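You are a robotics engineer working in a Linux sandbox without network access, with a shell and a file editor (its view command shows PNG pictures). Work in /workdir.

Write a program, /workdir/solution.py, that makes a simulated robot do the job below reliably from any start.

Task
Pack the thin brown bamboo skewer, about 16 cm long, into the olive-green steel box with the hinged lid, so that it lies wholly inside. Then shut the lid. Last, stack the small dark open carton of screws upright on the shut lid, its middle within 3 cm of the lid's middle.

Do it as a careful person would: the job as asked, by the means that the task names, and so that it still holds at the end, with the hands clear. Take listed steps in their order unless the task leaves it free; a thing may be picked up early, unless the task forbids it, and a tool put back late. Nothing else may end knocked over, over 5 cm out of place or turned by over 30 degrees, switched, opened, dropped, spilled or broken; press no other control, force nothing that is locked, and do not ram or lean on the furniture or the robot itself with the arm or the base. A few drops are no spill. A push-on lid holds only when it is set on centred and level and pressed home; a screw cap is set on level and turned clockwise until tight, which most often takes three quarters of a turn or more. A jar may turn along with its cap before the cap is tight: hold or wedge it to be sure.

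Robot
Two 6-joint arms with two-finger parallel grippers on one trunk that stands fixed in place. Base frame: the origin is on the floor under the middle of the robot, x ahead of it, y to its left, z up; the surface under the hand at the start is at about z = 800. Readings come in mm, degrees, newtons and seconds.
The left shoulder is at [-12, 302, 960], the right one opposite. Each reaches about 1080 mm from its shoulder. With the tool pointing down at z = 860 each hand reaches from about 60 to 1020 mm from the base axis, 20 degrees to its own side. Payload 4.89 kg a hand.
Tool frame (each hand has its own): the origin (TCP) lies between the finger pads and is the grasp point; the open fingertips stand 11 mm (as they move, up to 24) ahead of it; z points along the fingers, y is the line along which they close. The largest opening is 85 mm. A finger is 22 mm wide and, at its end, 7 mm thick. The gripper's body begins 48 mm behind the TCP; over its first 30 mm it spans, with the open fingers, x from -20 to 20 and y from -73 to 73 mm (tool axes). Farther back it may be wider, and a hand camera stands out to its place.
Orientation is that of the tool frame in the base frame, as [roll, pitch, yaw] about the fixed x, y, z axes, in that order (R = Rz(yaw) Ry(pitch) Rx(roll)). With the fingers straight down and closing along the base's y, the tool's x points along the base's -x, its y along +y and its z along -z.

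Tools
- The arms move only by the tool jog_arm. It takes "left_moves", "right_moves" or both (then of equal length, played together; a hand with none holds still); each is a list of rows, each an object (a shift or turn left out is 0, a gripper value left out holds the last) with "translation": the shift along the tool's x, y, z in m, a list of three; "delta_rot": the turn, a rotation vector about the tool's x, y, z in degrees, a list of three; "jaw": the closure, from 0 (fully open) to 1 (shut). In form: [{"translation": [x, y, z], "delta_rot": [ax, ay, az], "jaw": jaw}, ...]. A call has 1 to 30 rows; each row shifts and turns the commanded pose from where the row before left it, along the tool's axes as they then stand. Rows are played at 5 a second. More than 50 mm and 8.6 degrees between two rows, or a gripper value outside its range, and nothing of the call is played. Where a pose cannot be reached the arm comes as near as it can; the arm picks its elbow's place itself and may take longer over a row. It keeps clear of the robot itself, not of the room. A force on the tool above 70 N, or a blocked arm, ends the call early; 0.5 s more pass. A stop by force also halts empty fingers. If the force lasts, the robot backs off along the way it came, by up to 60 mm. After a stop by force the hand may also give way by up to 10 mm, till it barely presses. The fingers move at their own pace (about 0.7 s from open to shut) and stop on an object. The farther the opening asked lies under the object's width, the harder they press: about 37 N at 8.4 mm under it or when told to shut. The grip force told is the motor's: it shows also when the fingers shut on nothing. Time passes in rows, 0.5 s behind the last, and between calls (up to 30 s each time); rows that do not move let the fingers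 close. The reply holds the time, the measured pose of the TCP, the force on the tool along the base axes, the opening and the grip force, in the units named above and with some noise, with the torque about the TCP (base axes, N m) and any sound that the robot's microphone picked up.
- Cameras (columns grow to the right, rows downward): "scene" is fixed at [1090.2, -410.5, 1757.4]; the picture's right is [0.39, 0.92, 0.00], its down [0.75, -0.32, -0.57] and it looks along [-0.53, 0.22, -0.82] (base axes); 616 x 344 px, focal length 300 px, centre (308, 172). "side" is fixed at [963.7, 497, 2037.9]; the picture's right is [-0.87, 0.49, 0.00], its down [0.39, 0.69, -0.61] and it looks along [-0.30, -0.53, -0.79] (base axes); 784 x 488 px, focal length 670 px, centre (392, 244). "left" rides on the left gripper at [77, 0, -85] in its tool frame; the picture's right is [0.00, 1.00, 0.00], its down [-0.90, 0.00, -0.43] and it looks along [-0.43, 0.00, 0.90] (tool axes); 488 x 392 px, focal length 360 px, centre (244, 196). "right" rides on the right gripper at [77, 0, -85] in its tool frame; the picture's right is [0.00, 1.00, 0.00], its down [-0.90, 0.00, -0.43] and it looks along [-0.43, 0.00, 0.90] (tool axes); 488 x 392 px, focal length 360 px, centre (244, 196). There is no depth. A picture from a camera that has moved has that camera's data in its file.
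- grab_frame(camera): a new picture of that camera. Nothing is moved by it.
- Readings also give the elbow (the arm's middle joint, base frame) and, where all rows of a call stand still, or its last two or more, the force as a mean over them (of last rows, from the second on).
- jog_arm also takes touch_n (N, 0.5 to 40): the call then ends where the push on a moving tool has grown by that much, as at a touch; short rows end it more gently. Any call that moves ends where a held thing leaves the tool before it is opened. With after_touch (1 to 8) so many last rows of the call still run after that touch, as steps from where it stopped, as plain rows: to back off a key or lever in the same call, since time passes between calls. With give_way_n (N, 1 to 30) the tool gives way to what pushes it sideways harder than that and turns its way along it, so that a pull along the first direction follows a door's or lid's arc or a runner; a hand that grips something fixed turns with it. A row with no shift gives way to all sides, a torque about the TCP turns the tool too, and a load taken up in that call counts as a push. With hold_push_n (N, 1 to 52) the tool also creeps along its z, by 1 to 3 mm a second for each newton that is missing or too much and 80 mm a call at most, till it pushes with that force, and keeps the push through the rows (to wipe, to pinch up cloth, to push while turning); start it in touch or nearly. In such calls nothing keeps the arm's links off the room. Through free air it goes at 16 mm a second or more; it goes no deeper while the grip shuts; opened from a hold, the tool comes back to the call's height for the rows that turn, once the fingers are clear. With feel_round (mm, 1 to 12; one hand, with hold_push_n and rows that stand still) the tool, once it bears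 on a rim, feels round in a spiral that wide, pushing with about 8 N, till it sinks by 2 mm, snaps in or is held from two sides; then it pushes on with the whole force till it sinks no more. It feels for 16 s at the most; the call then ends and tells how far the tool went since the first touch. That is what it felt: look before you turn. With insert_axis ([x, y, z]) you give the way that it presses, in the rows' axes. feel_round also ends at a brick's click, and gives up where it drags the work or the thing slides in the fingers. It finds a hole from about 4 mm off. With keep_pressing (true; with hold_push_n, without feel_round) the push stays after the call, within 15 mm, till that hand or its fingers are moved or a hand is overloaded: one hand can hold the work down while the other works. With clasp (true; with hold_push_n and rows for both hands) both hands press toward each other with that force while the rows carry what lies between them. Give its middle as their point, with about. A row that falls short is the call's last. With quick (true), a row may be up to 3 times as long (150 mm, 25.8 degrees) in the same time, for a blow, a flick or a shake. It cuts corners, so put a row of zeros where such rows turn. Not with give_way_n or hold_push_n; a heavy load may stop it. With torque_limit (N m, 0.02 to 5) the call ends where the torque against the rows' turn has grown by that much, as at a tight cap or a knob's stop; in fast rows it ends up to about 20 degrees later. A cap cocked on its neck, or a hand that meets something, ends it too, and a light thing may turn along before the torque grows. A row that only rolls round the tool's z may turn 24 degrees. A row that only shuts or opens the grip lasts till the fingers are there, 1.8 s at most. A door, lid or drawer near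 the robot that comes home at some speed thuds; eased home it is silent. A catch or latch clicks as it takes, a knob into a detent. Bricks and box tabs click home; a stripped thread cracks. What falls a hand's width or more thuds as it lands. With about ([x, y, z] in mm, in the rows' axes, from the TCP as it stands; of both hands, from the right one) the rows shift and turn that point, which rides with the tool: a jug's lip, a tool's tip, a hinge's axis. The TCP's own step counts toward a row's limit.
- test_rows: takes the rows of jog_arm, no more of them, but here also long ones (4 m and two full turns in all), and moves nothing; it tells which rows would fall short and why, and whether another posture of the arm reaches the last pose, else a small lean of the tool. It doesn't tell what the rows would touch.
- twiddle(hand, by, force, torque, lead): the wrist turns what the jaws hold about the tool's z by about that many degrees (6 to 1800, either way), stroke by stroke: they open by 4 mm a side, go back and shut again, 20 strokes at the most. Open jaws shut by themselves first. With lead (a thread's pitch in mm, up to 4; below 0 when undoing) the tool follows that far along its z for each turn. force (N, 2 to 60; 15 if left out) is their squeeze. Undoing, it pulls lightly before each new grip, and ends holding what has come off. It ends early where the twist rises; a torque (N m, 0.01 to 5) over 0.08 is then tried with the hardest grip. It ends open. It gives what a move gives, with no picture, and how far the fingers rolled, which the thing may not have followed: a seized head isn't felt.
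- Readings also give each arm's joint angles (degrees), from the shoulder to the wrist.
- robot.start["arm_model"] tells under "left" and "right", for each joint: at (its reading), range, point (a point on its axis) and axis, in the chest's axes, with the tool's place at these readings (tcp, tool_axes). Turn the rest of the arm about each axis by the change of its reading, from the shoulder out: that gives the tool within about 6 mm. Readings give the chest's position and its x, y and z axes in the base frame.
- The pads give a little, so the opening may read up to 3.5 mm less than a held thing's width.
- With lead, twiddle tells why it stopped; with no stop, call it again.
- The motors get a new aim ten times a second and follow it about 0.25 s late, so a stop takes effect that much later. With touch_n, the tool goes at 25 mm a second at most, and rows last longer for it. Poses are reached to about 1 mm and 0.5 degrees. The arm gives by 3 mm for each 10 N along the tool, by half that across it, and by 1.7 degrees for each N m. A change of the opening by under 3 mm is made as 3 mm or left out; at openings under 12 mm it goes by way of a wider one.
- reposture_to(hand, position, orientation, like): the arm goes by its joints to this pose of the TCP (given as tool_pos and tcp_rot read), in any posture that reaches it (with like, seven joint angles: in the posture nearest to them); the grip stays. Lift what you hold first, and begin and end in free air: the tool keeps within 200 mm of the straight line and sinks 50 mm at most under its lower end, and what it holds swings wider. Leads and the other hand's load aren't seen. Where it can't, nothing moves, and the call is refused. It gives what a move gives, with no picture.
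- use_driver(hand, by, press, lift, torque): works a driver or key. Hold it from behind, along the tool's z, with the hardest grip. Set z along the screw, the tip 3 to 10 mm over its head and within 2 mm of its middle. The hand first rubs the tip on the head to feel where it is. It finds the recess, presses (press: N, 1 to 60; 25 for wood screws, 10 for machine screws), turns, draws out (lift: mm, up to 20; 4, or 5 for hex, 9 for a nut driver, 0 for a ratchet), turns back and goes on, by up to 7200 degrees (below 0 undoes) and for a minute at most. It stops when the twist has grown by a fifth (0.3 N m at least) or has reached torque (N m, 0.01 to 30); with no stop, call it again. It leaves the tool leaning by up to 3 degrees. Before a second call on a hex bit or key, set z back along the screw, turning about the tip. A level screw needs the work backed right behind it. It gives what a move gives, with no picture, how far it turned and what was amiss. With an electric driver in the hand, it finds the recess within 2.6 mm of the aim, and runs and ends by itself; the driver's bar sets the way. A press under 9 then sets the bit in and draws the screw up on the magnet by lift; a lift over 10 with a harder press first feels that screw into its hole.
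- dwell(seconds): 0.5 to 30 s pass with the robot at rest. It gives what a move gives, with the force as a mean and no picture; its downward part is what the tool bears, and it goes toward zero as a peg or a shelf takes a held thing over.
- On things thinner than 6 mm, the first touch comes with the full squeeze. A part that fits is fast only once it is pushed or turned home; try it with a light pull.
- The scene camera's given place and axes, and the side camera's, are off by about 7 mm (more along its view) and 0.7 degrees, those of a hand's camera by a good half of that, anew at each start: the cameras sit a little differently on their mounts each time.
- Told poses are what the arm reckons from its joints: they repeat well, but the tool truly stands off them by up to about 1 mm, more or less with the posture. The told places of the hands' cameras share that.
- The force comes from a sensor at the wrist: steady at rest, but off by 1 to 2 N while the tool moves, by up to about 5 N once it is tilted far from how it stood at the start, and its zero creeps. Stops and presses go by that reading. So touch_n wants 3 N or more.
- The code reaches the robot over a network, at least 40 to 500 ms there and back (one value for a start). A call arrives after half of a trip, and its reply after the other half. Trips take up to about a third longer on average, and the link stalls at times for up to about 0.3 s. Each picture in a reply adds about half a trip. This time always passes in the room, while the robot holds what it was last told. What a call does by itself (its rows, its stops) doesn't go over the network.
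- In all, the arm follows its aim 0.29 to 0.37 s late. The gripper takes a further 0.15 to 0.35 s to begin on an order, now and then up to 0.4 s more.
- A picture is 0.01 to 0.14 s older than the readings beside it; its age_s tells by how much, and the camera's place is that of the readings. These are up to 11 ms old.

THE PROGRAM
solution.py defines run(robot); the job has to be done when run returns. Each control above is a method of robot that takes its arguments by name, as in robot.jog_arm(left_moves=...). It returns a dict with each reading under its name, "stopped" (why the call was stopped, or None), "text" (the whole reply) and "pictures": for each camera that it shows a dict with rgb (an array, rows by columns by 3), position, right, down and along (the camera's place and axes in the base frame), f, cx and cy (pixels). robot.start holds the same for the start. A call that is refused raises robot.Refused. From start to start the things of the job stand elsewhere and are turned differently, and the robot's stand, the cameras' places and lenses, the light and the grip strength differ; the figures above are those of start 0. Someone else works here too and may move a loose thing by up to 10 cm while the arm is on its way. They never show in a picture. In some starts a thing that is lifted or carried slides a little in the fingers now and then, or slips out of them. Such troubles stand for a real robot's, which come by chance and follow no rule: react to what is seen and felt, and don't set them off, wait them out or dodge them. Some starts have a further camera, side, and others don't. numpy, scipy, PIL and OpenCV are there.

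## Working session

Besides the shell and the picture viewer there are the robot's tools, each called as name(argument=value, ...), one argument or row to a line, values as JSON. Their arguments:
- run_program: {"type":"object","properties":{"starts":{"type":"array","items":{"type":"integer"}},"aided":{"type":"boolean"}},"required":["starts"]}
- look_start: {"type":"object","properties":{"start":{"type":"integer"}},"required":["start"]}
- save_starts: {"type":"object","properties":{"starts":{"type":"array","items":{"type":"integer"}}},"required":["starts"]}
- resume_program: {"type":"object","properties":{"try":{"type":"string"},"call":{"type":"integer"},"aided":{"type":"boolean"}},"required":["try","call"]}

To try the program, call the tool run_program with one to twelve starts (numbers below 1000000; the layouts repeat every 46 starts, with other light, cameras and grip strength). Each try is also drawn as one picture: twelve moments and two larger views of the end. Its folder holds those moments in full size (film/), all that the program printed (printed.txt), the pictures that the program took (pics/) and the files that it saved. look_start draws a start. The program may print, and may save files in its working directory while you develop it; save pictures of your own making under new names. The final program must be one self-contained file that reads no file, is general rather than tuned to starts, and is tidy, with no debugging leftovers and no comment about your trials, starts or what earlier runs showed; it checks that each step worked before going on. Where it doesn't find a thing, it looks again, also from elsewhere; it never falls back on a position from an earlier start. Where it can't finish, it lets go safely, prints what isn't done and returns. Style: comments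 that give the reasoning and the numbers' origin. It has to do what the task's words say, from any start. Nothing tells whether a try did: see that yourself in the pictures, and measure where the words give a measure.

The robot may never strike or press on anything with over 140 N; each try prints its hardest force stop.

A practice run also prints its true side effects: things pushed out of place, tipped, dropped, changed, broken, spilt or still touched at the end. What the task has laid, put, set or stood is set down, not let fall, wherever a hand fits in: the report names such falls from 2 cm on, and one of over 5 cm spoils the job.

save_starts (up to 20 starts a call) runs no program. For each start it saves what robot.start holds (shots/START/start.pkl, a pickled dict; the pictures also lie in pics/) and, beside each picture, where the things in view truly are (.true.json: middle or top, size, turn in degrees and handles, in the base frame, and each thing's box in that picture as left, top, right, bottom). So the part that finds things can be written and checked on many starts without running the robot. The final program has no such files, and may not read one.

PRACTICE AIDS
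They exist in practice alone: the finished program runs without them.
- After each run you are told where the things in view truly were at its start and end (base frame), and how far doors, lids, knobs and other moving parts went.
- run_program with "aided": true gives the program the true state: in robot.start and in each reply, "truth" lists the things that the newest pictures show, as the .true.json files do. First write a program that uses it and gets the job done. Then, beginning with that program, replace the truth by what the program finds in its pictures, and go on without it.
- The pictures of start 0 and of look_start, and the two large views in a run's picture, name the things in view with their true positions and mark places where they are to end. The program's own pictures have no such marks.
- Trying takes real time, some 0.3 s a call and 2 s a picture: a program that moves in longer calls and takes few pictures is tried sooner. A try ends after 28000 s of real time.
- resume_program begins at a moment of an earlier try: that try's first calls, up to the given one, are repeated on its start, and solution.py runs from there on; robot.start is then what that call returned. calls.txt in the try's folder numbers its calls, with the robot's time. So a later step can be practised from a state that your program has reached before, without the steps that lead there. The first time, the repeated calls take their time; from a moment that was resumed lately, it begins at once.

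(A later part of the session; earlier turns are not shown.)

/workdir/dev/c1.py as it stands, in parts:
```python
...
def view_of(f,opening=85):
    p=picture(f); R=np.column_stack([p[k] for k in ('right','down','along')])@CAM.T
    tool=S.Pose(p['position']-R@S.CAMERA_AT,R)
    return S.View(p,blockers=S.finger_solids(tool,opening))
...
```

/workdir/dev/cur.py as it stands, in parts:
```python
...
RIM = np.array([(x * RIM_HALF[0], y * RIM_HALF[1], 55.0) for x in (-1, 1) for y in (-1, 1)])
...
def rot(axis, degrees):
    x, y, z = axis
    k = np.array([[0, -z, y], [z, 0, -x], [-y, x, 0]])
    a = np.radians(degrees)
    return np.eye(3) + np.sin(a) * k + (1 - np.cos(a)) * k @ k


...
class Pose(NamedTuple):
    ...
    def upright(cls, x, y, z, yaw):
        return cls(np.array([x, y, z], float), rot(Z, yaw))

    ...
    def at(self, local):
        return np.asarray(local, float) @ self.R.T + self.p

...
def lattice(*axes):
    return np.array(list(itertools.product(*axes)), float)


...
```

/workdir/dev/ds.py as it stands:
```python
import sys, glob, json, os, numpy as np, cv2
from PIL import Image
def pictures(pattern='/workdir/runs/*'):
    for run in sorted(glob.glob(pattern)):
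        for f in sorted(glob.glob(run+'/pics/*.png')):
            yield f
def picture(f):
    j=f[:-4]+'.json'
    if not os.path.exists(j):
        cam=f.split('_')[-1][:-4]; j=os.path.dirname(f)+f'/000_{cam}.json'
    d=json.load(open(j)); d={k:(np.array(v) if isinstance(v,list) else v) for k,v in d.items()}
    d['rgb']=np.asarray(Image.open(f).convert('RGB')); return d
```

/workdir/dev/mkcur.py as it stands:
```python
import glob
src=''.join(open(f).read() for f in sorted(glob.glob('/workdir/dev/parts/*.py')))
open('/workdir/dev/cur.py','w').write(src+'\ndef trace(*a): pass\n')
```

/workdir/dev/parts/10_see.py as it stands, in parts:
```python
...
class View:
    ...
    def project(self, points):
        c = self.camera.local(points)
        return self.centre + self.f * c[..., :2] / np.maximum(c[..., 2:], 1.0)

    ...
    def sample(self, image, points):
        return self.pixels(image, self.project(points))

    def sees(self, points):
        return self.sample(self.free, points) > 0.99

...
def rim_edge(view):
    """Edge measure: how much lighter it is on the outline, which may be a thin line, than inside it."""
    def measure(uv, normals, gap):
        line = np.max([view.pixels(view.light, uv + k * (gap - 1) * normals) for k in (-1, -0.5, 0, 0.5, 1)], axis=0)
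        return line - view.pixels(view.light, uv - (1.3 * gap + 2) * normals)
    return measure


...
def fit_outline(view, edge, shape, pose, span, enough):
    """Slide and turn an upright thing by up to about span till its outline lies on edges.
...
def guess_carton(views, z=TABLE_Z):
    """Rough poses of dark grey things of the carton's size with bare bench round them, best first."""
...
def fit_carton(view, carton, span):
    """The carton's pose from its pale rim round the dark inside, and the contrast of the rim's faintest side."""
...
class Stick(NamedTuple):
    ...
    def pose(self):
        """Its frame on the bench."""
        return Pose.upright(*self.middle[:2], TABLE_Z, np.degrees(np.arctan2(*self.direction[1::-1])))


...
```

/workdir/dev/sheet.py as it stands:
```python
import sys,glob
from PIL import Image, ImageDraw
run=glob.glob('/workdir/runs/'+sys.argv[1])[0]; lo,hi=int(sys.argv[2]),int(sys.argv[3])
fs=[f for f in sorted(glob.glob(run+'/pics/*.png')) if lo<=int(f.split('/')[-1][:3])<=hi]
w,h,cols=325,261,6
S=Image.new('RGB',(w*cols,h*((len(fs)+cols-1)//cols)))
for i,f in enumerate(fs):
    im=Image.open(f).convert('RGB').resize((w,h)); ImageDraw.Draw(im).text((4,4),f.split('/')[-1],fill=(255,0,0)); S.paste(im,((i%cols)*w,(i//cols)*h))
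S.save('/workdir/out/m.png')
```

View /workdir/out/m.png

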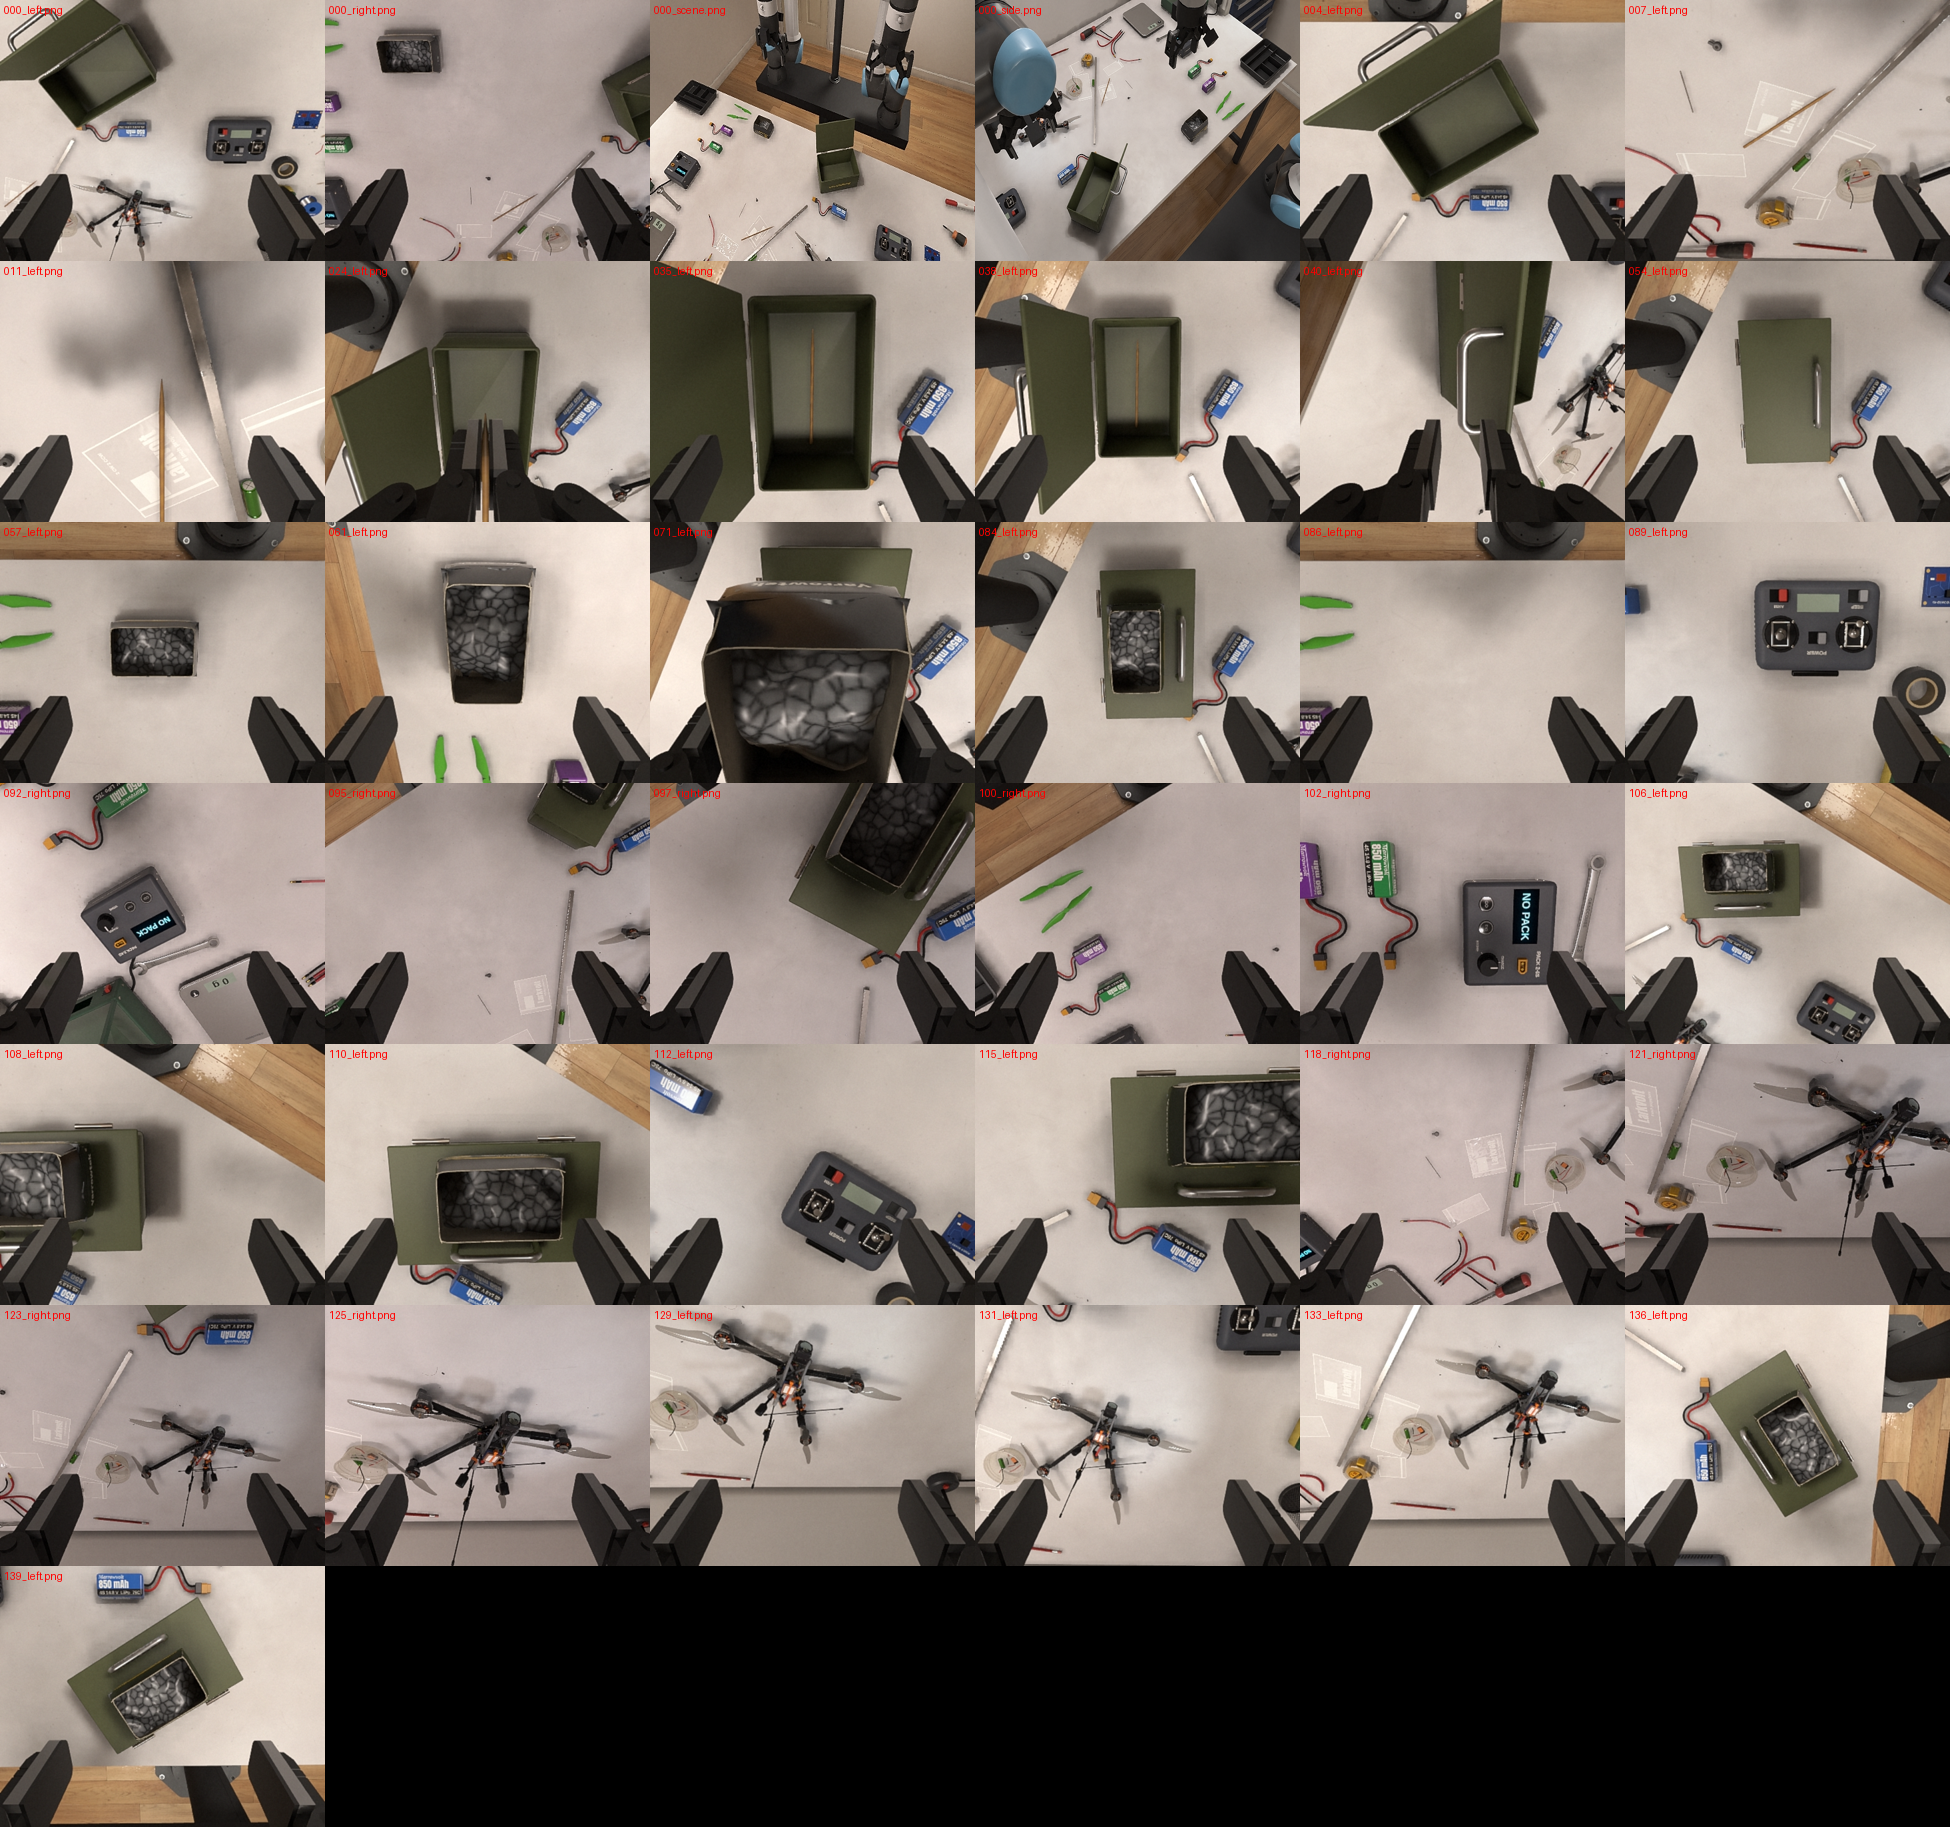

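```bash
cd /workdir/dev && python3 mkcur.py; cat > /tmp/q1.py <<'E'
import sys; sys.path.insert(0,'/workdir/dev')
from c1 import *
import cv2
run='/workdir/runs/045_start42058/pics/'
ims=[]
for n in ('084_left','110_left','136_left','139_left'):
    v=view_of(run+n+'.png')
    im=cv2.imread(run+n+'.png'); im=cv2.resize(im,None,fx=2,fy=2,interpolation=cv2.INTER_CUBIC)
    g=S.guess_carton([v],891.)
    print(n,[(p.p.round(),round(p.yaw)) for p in g])
    for p in g[:2]:
        c,s=S.fit_carton(v,p,20); print('  ',c.p.round(1),round(c.yaw,1),s)
        uv=v.project(c.at(S.RIM))[[0,1,3,2]]*2+0.5
        cv2.polylines(im,[np.int32(uv)],True,(0,0,255),1)
    ims.append(im)
cv2.imwrite('/workdir/out/q1.png',np.vstack([np.hstack(ims[:2]),np.hstack(ims[2:])]))
E
python3 /tmp/q1.py; cat /workdir/runs/044_start41870/printed.txt; cd /workdir; python3 dev/sheet.py 044_start41870 0 90
```

```text
084_left [(array([330., 170., 891.]), 105), (array([490., 202., 891.]), 30), (array([434., 282., 891.]), 30), (array([530., 138., 891.]), 75)]
   [346.1 184.7 891. ] 89.5 0.0
   [476.9 209.7 891. ] 32.2 0.0
110_left [(array([490., 202., 891.]), 120)]
   [483.9 188.4 891. ] 121.3 0.0
136_left [(array([474., 186., 891.]), 120), (array([354.,  90., 891.]), 90)]
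   [483.1 189.1 891. ] 121.4 0.17497355
   [360.4 107.7 891. ] 91.0 0.0
139_left [(array([466., 202., 891.]), 135), (array([354., 146., 891.]), 90)]
   [481.9 190.1 891. ] 122.1 0.17967385
   [375.2 151.3 891. ] 90.0 0.0
Setback: the fingers missed the skewer.
Setback: a finger met something beside the skewer.
Done: the skewer is packed, the lid shut and the carton stacked on it.
```

View /workdir/out/q1.png

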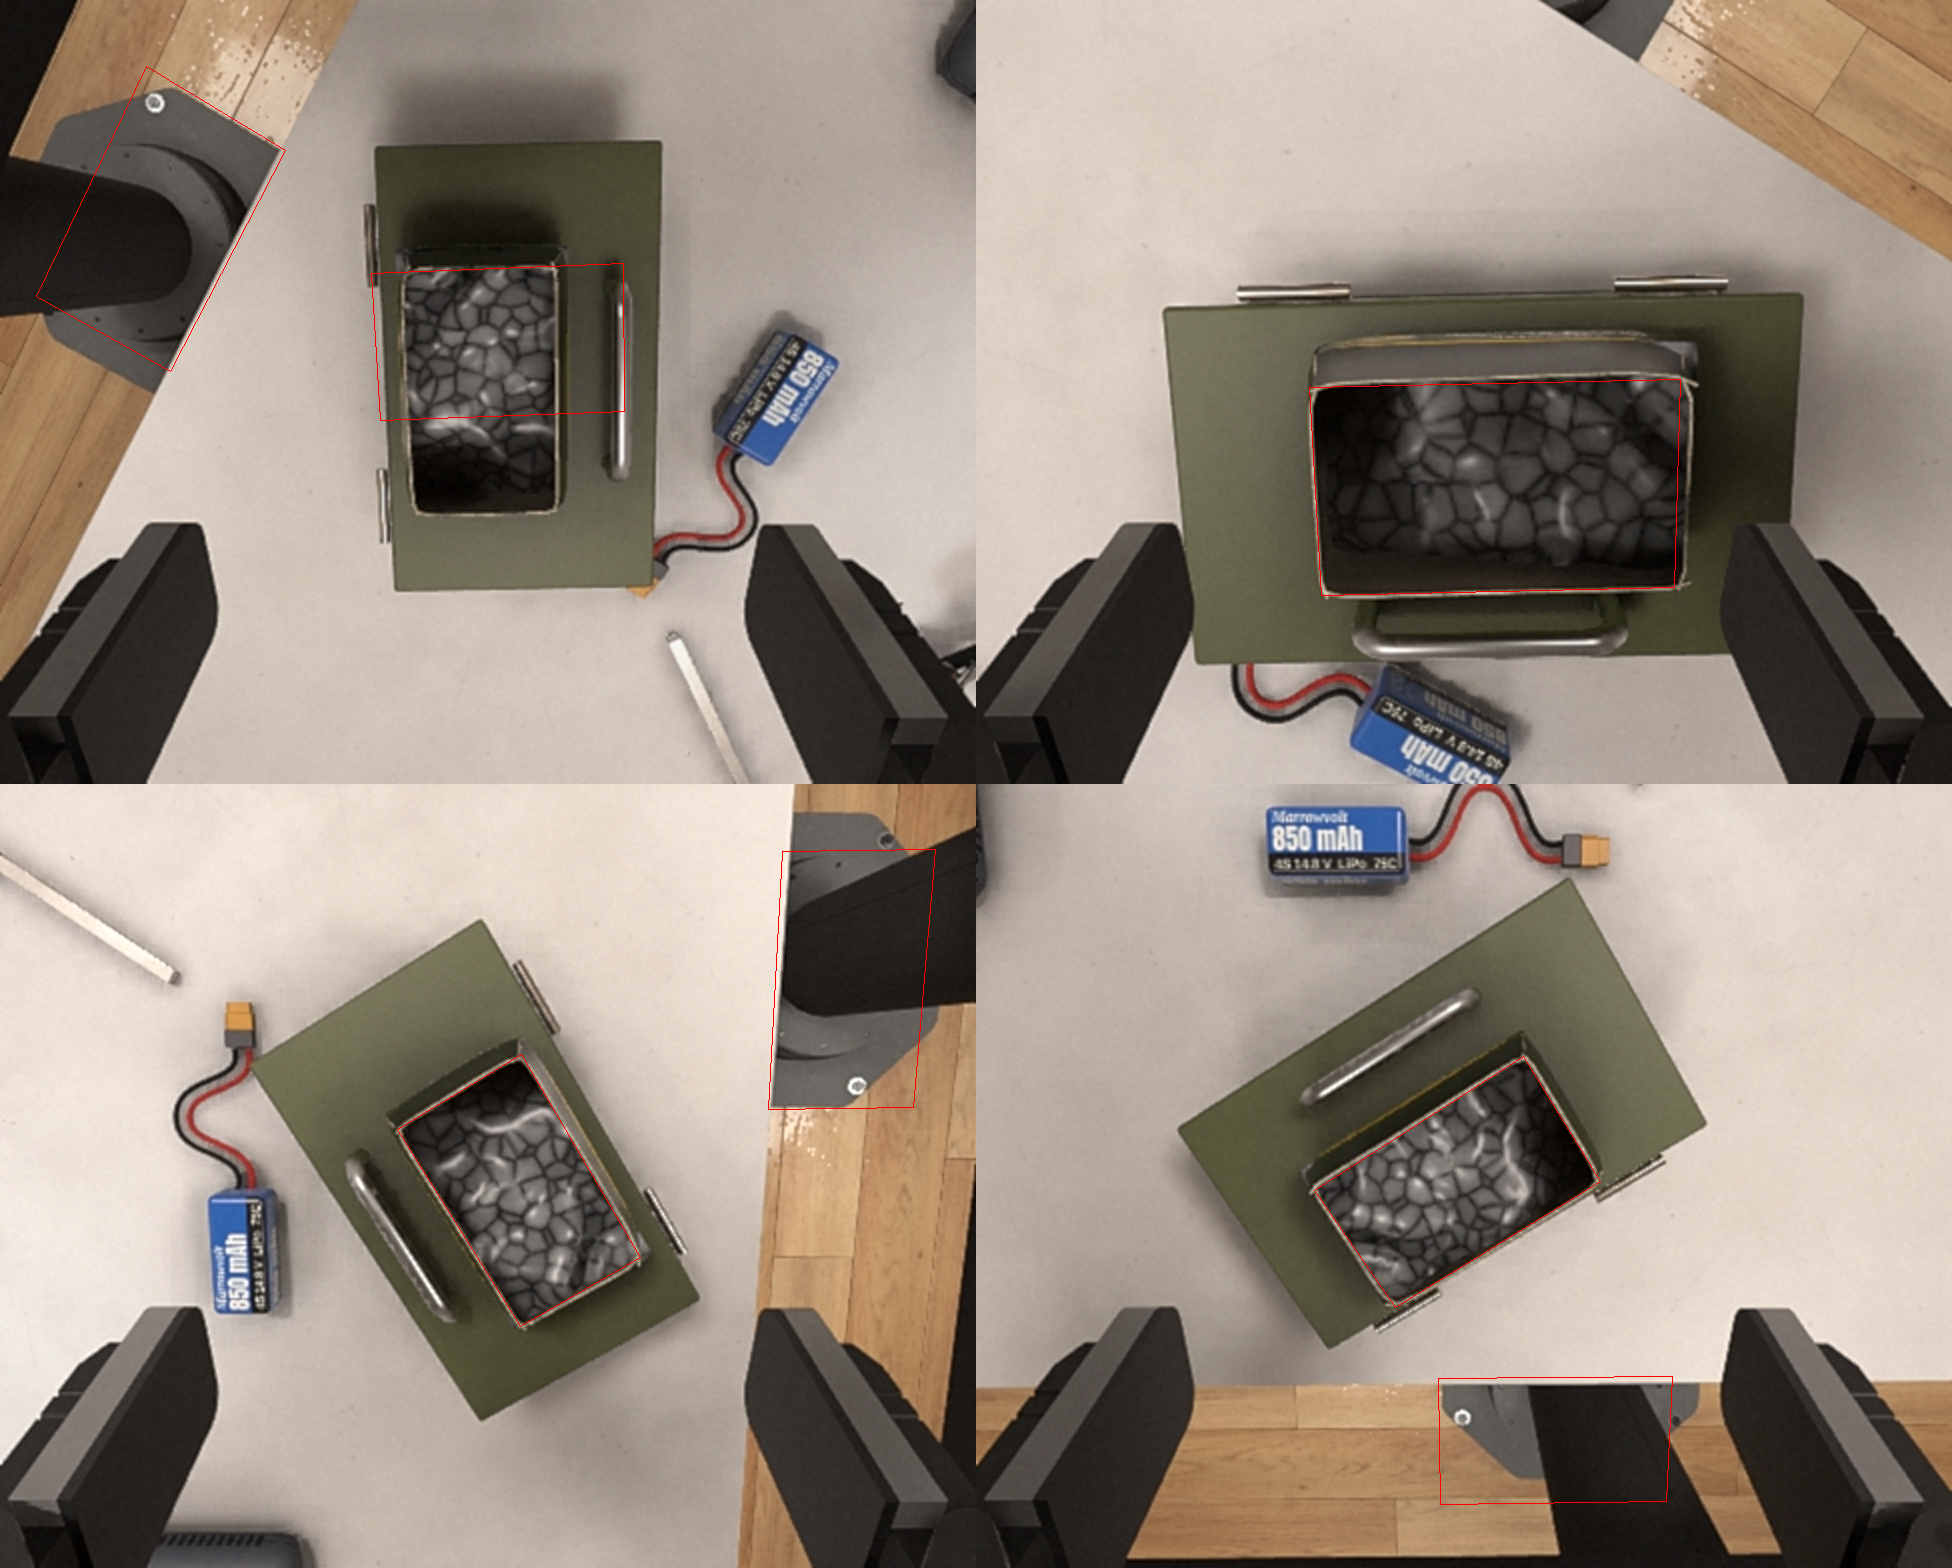

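View /workdir/out/m.png

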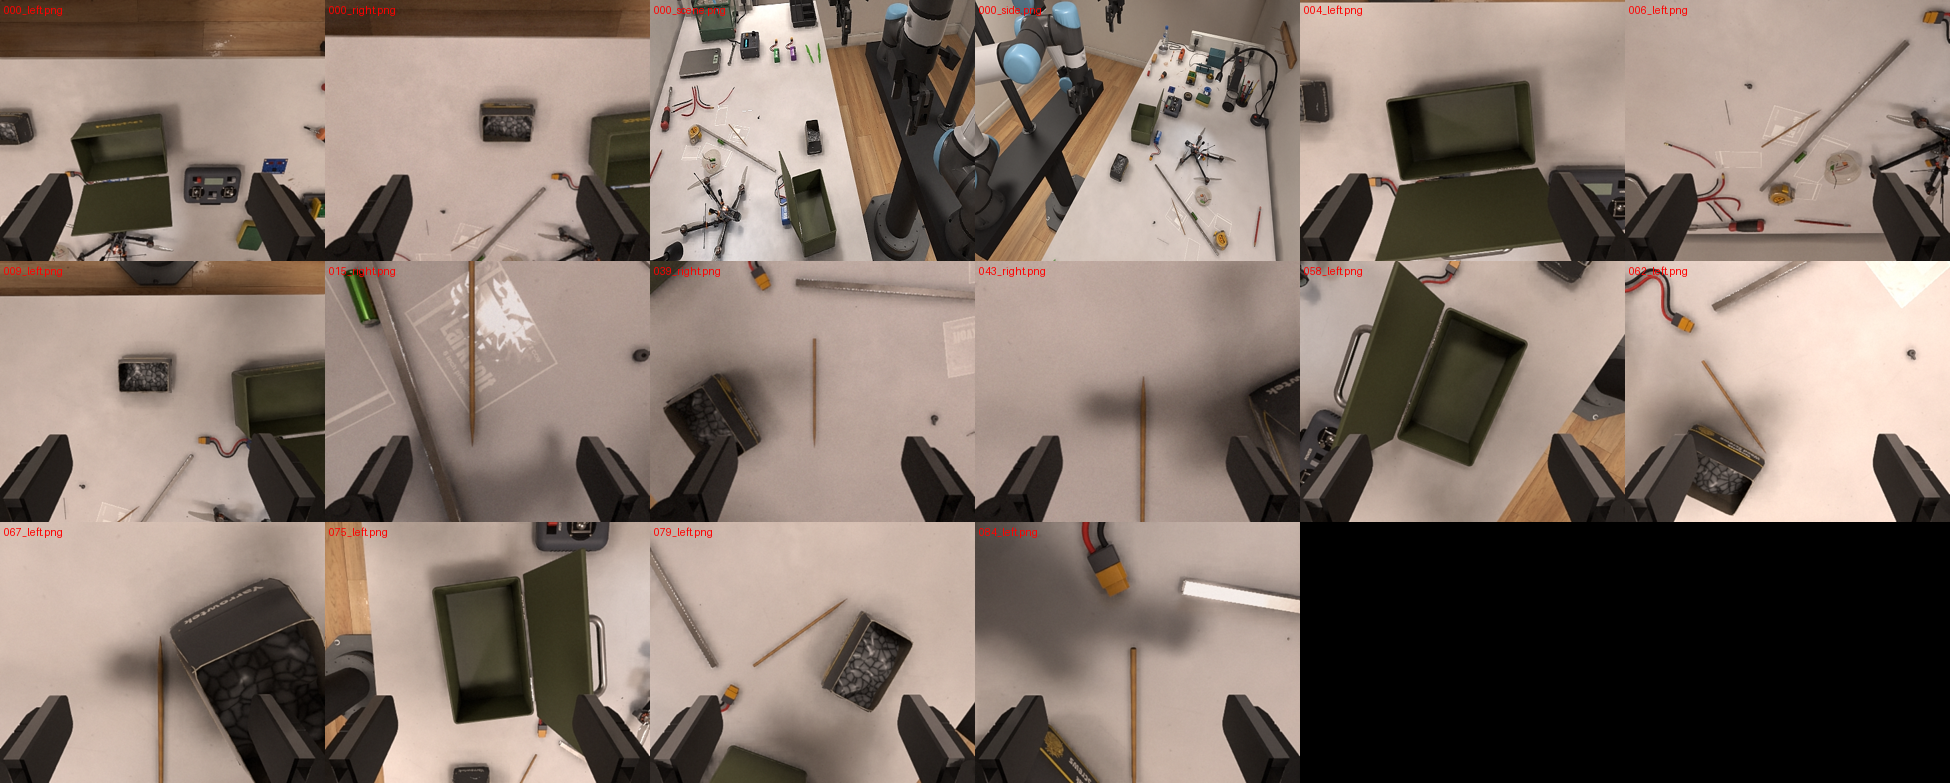

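```bash
cd /workdir/dev && cat c6.py; echo ------; cat c7.py; echo -----; cat ds.py; ls /tmp/*.pkl; nproc; cat > /tmp/q2.py <<'E'
import sys; sys.path.insert(0,'/workdir/dev')
from c1 import *
run='/workdir/runs/045_start42058/pics/'
def detail(view,carton,span=20):
    carton, found, local = S.fit_outline(view, S.rim_edge(view), lambda pose: [pose.at(S.RIM)], carton, span, 0.35)
    across=np.arange(-8,6.1,0.5)
    print('fit',carton.p.round(1),round(carton.yaw,1))
    for q in range(4):
        turn,(out,length)=S.rot(S.Z,90*q),np.roll(S.RIM_HALF,q)
        strip=S.lattice(out+across,np.linspace(-.85,.85,30)*length,[S.RIM[0,2]])
        strip=carton.at(strip@turn.T).reshape(len(across),-1,3)
        seen,sharp=view.sees(strip).all(0),found[local@turn[:,0]>out-.1]>.08
        pr=np.median(view.sample(view.light,strip[:,seen]),axis=1)
        print(q,'seen',seen.mean(),'sharp',sharp.mean().round(2),'peak at',across[pr.argmax()],np.round(pr*100).astype(int))
for n in ('084_left','110_left','136_left','139_left'):
    print(n); detail(view_of(run+n+'.png'),S.Pose.upright(483,189,891,121))
E
python3 /tmp/q2.py
```

```text
from c1 import *
from common import crop, montage, label, save
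def work6(f):
    v=view_of(f); out=[]
    if v.camera.p[2]<1000 or v.camera.R[2,2]>-0.5: return out
    seeds=S.guess_carton([v])
    grid=S.bench_grid(25,800.)
    core=S.agreed([v],lambda v:v.dark*v.grey,grid[:,None]+S.lattice((-20,0,20),(-20,0,20),(45,))).mean(1)
    pts=grid[(core>0.6)&((grid[:,0]>720)|(grid[:,0]<350)|((np.abs(grid[:,1])>420)&(grid[:,0]>620))|(grid[:,1]<-500))&(np.linalg.norm(grid-v.camera.p,axis=1)<500)]
    rng=np.random.default_rng(0)
    for p in pts[rng.permutation(len(pts))[:10]]:
        seeds+=[S.Pose.upright(*p,y) for y in range(0,180,45)]
    n=0
    for p in seeds:
        c,s=S.fit_carton(v,p,20); n+=1
        far=c.p[0]>720 or c.p[0]<350 or (abs(c.p[1])>420 and c.p[0]>620) or c.p[1]<-500
        if far and s>0.05 and not any(np.linalg.norm(c.p-o[1])<8 for o in out): out.append((f,c.p,c.yaw,s))
    return out
if __name__=='__main__':
    fs=[f for pat in ('038*','039*','04[12]*') for f in pictures('/workdir/runs/'+pat) if f.endswith(('left.png','right.png'))]
    with Pool(2) as p: N=sum(p.map(work6,fs,10),[])
    N.sort(key=lambda r:-r[3]); print(len(N), np.round([r[3] for r in N[:40]],2)); pickle.dump(N,open('/tmp/c6.pkl','wb'))
    ims=[]
    for f,p,yaw,s in N[:30]:
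        P=picture(f); P['rgb']=P['rgb'].copy(); v=view_of(f); c=S.Pose.upright(*p,yaw)
        cv2.polylines(P['rgb'],[cv2.convexHull(np.int32(v.project(c.at(S.RIM))))],True,(0,255,0),1)
        ims.append(label(crop(P,p+[0,0,50],85,190),'%.2f %d %d'%(s,p[0],p[1])))
    save('m.png',montage(ims,10))
------
from c1 import *
import final_v1 as O
from common import crop, montage, label, save
T=pickle.load(open('/tmp/c5.pkl','rb'))
def w(r):
    f,kind,p,yaw,s,a,b,d=r
    v=view_of(f); rng=np.random.default_rng(1); out=[]
    seed=S.Pose.upright(*(p+np.r_[rng.normal(0,4,2),0]),yaw+rng.normal(0,2))
    c,n=S.fit_carton(v,seed,20 if d>240 else 12); c2,o=O.fit_carton(v,O.Pose(*seed),20 if d>240 else 12)
    return f,c.p,c.yaw,n,o,d,a
with Pool(2) as p: R=p.map(w,[t for t in T if t[5]>0.1 or t[4]>0.6],10)
for lo,hi in ((0,240),(240,330),(330,500)):
    r=[x for x in R if lo<x[5]<=hi]
    print(lo,hi,len(r),'new',np.percentile([x[3] for x in r],[0,1,2,5,50]).round(2),'fail new',sum(x[3]<0.11 for x in r),'fail old',sum(x[4]<(.4 if hi==240 else .5) for x in r))
ims=[]
for f,p,yaw,n,o,d,a in sorted(R,key=lambda r:r[3])[:20]:
    P=picture(f); P['rgb']=P['rgb'].copy(); v=view_of(f); c=S.Pose.upright(*p,yaw)
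    cv2.polylines(P['rgb'],[cv2.convexHull(np.int32(v.project(c.at(S.RIM))))],True,(0,255,0),1)
    ims.append(label(crop(P,p+[0,0,50],85,190),'%.2f old %.2f %d'%(n,o,d)))
save('m2.png',montage(ims,10))
-----
import sys, glob, json, os, numpy as np, cv2
from PIL import Image
def pictures(pattern='/workdir/runs/*'):
    for run in sorted(glob.glob(pattern)):
        for f in sorted(glob.glob(run+'/pics/*.png')):
            yield f
def picture(f):
    j=f[:-4]+'.json'
    if not os.path.exists(j):
        cam=f.split('_')[-1][:-4]; j=os.path.dirname(f)+f'/000_{cam}.json'
    d=json.load(open(j)); d={k:(np.array(v) if isinstance(v,list) else v) for k,v in d.items()}
    d['rgb']=np.asarray(Image.open(f).convert('RGB')); return d
/tmp/c1.pkl
/tmp/c2.pkl
/tmp/c3.pkl
/tmp/c4.pkl
/tmp/c5.pkl
/tmp/c6.pkl
/tmp/small.pkl
2
084_left
fit [481.3 188.5 891. ] 121.2
0 seen 1.0 sharp 0.67 peak at 1.5 [32 32 31 31 31 33 33 34 34 33 32 31 32 34 36 36 36 36 38 41 35 27 21 16
 14 14 14 14 14]
1 seen 1.0 sharp 0.96 peak at 1.5 [27 26 27 27 27 28 29 28 26 25 23 23 24 26 25 29 37 47 53 54 52 49 47 47
 44 42 40 41 41]
2 seen 1.0 sharp 1.0 peak at 0.5 [ 9 10 10 10 11 12 14 15 15 15 16 16 17 20 28 40 52 58 56 53 52 52 52 52
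 52 52 53 53 53]
3 seen 1.0 sharp 0.83 peak at 0.5 [33 30 29 30 30 30 30 28 27 24 23 21 19 20 23 36 47 54 50 38 25 23 23 24
 29 34 39 40 40]
110_left
fit [483.9 188.4 891. ] 121.5
0 seen 0.4 sharp 0.17 peak at 3.0 [16 15 15 15 16 15 17 21 24 25 25 25 24 24 24 25 25 25 26 26 32 48 51 32
 15 11 12 12 13]
1 seen 1.0 sharp 0.97 peak at 1.5 [21 21 22 22 24 24 24 23 23 24 24 24 23 23 22 22 21 25 39 56 55 48 44 44
 44 44 45 44 44]
2 seen 1.0 sharp 1.0 peak at 0.5 [10 10  9  9  9 10 10 11 11 12 13 15 15 15 17 32 55 61 51 43 42 42 43 43
 43 44 44 45 45]
3 seen 1.0 sharp 1.0 peak at 0.5 [13 14 14 14 15 16 17 17 18 19 20 20 20 20 23 36 52 55 38 21 17 17 18 19
 19 20 21 23 25]
136_left
fit [483.2 189.2 891. ] 121.3
0 seen 1.0 sharp 0.77 peak at 1.0 [36 36 36 36 35 34 33 33 32 31 32 31 31 30 31 36 42 50 52 47 37 27 22 20
 20 20 21 21 22]
1 seen 1.0 sharp 0.91 peak at 1.0 [33 33 33 33 32 31 32 33 33 34 34 34 31 29 29 37 47 57 60 58 55 51 49 50
 51 52 51 47 41]
2 seen 1.0 sharp 1.0 peak at 1.0 [15 14 13 11  9 10 10  9  9  8  8  8  8  8 13 23 38 51 52 43 32 26 23 23
 23 23 23 23 23]
3 seen 1.0 sharp 0.91 peak at 0.5 [34 33 32 31 29 27 27 24 22 20 18 18 16 18 24 33 46 54 50 41 34 31 32 32
 31 30 30 30 30]
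139_left
fit [482.1 190.1 891. ] 122.2
0 seen 1.0 sharp 0.86 peak at 1.0 [36 36 36 36 36 36 36 37 38 38 38 37 36 36 35 37 45 52 54 52 43 33 28 27
 27 27 28 28 28]
1 seen 1.0 sharp 1.0 peak at 6.0 [25 26 27 26 27 25 24 24 24 22 20 18 18 18 22 32 45 56 63 68 75 82 86 89
 89 89 89 89 89]
2 seen 1.0 sharp 1.0 peak at 1.0 [ 8  8  8  8  8  8  8  8  8  8  7  7  7  9 14 25 40 55 58 49 37 30 28 27
 28 29 31 35 38]
3 seen 1.0 sharp 0.75 peak at 1.0 [38 39 40 39 38 36 36 37 39 37 35 34 34 36 36 39 47 56 58 46 31 20 16 15
 16 16 17 17 17]
```

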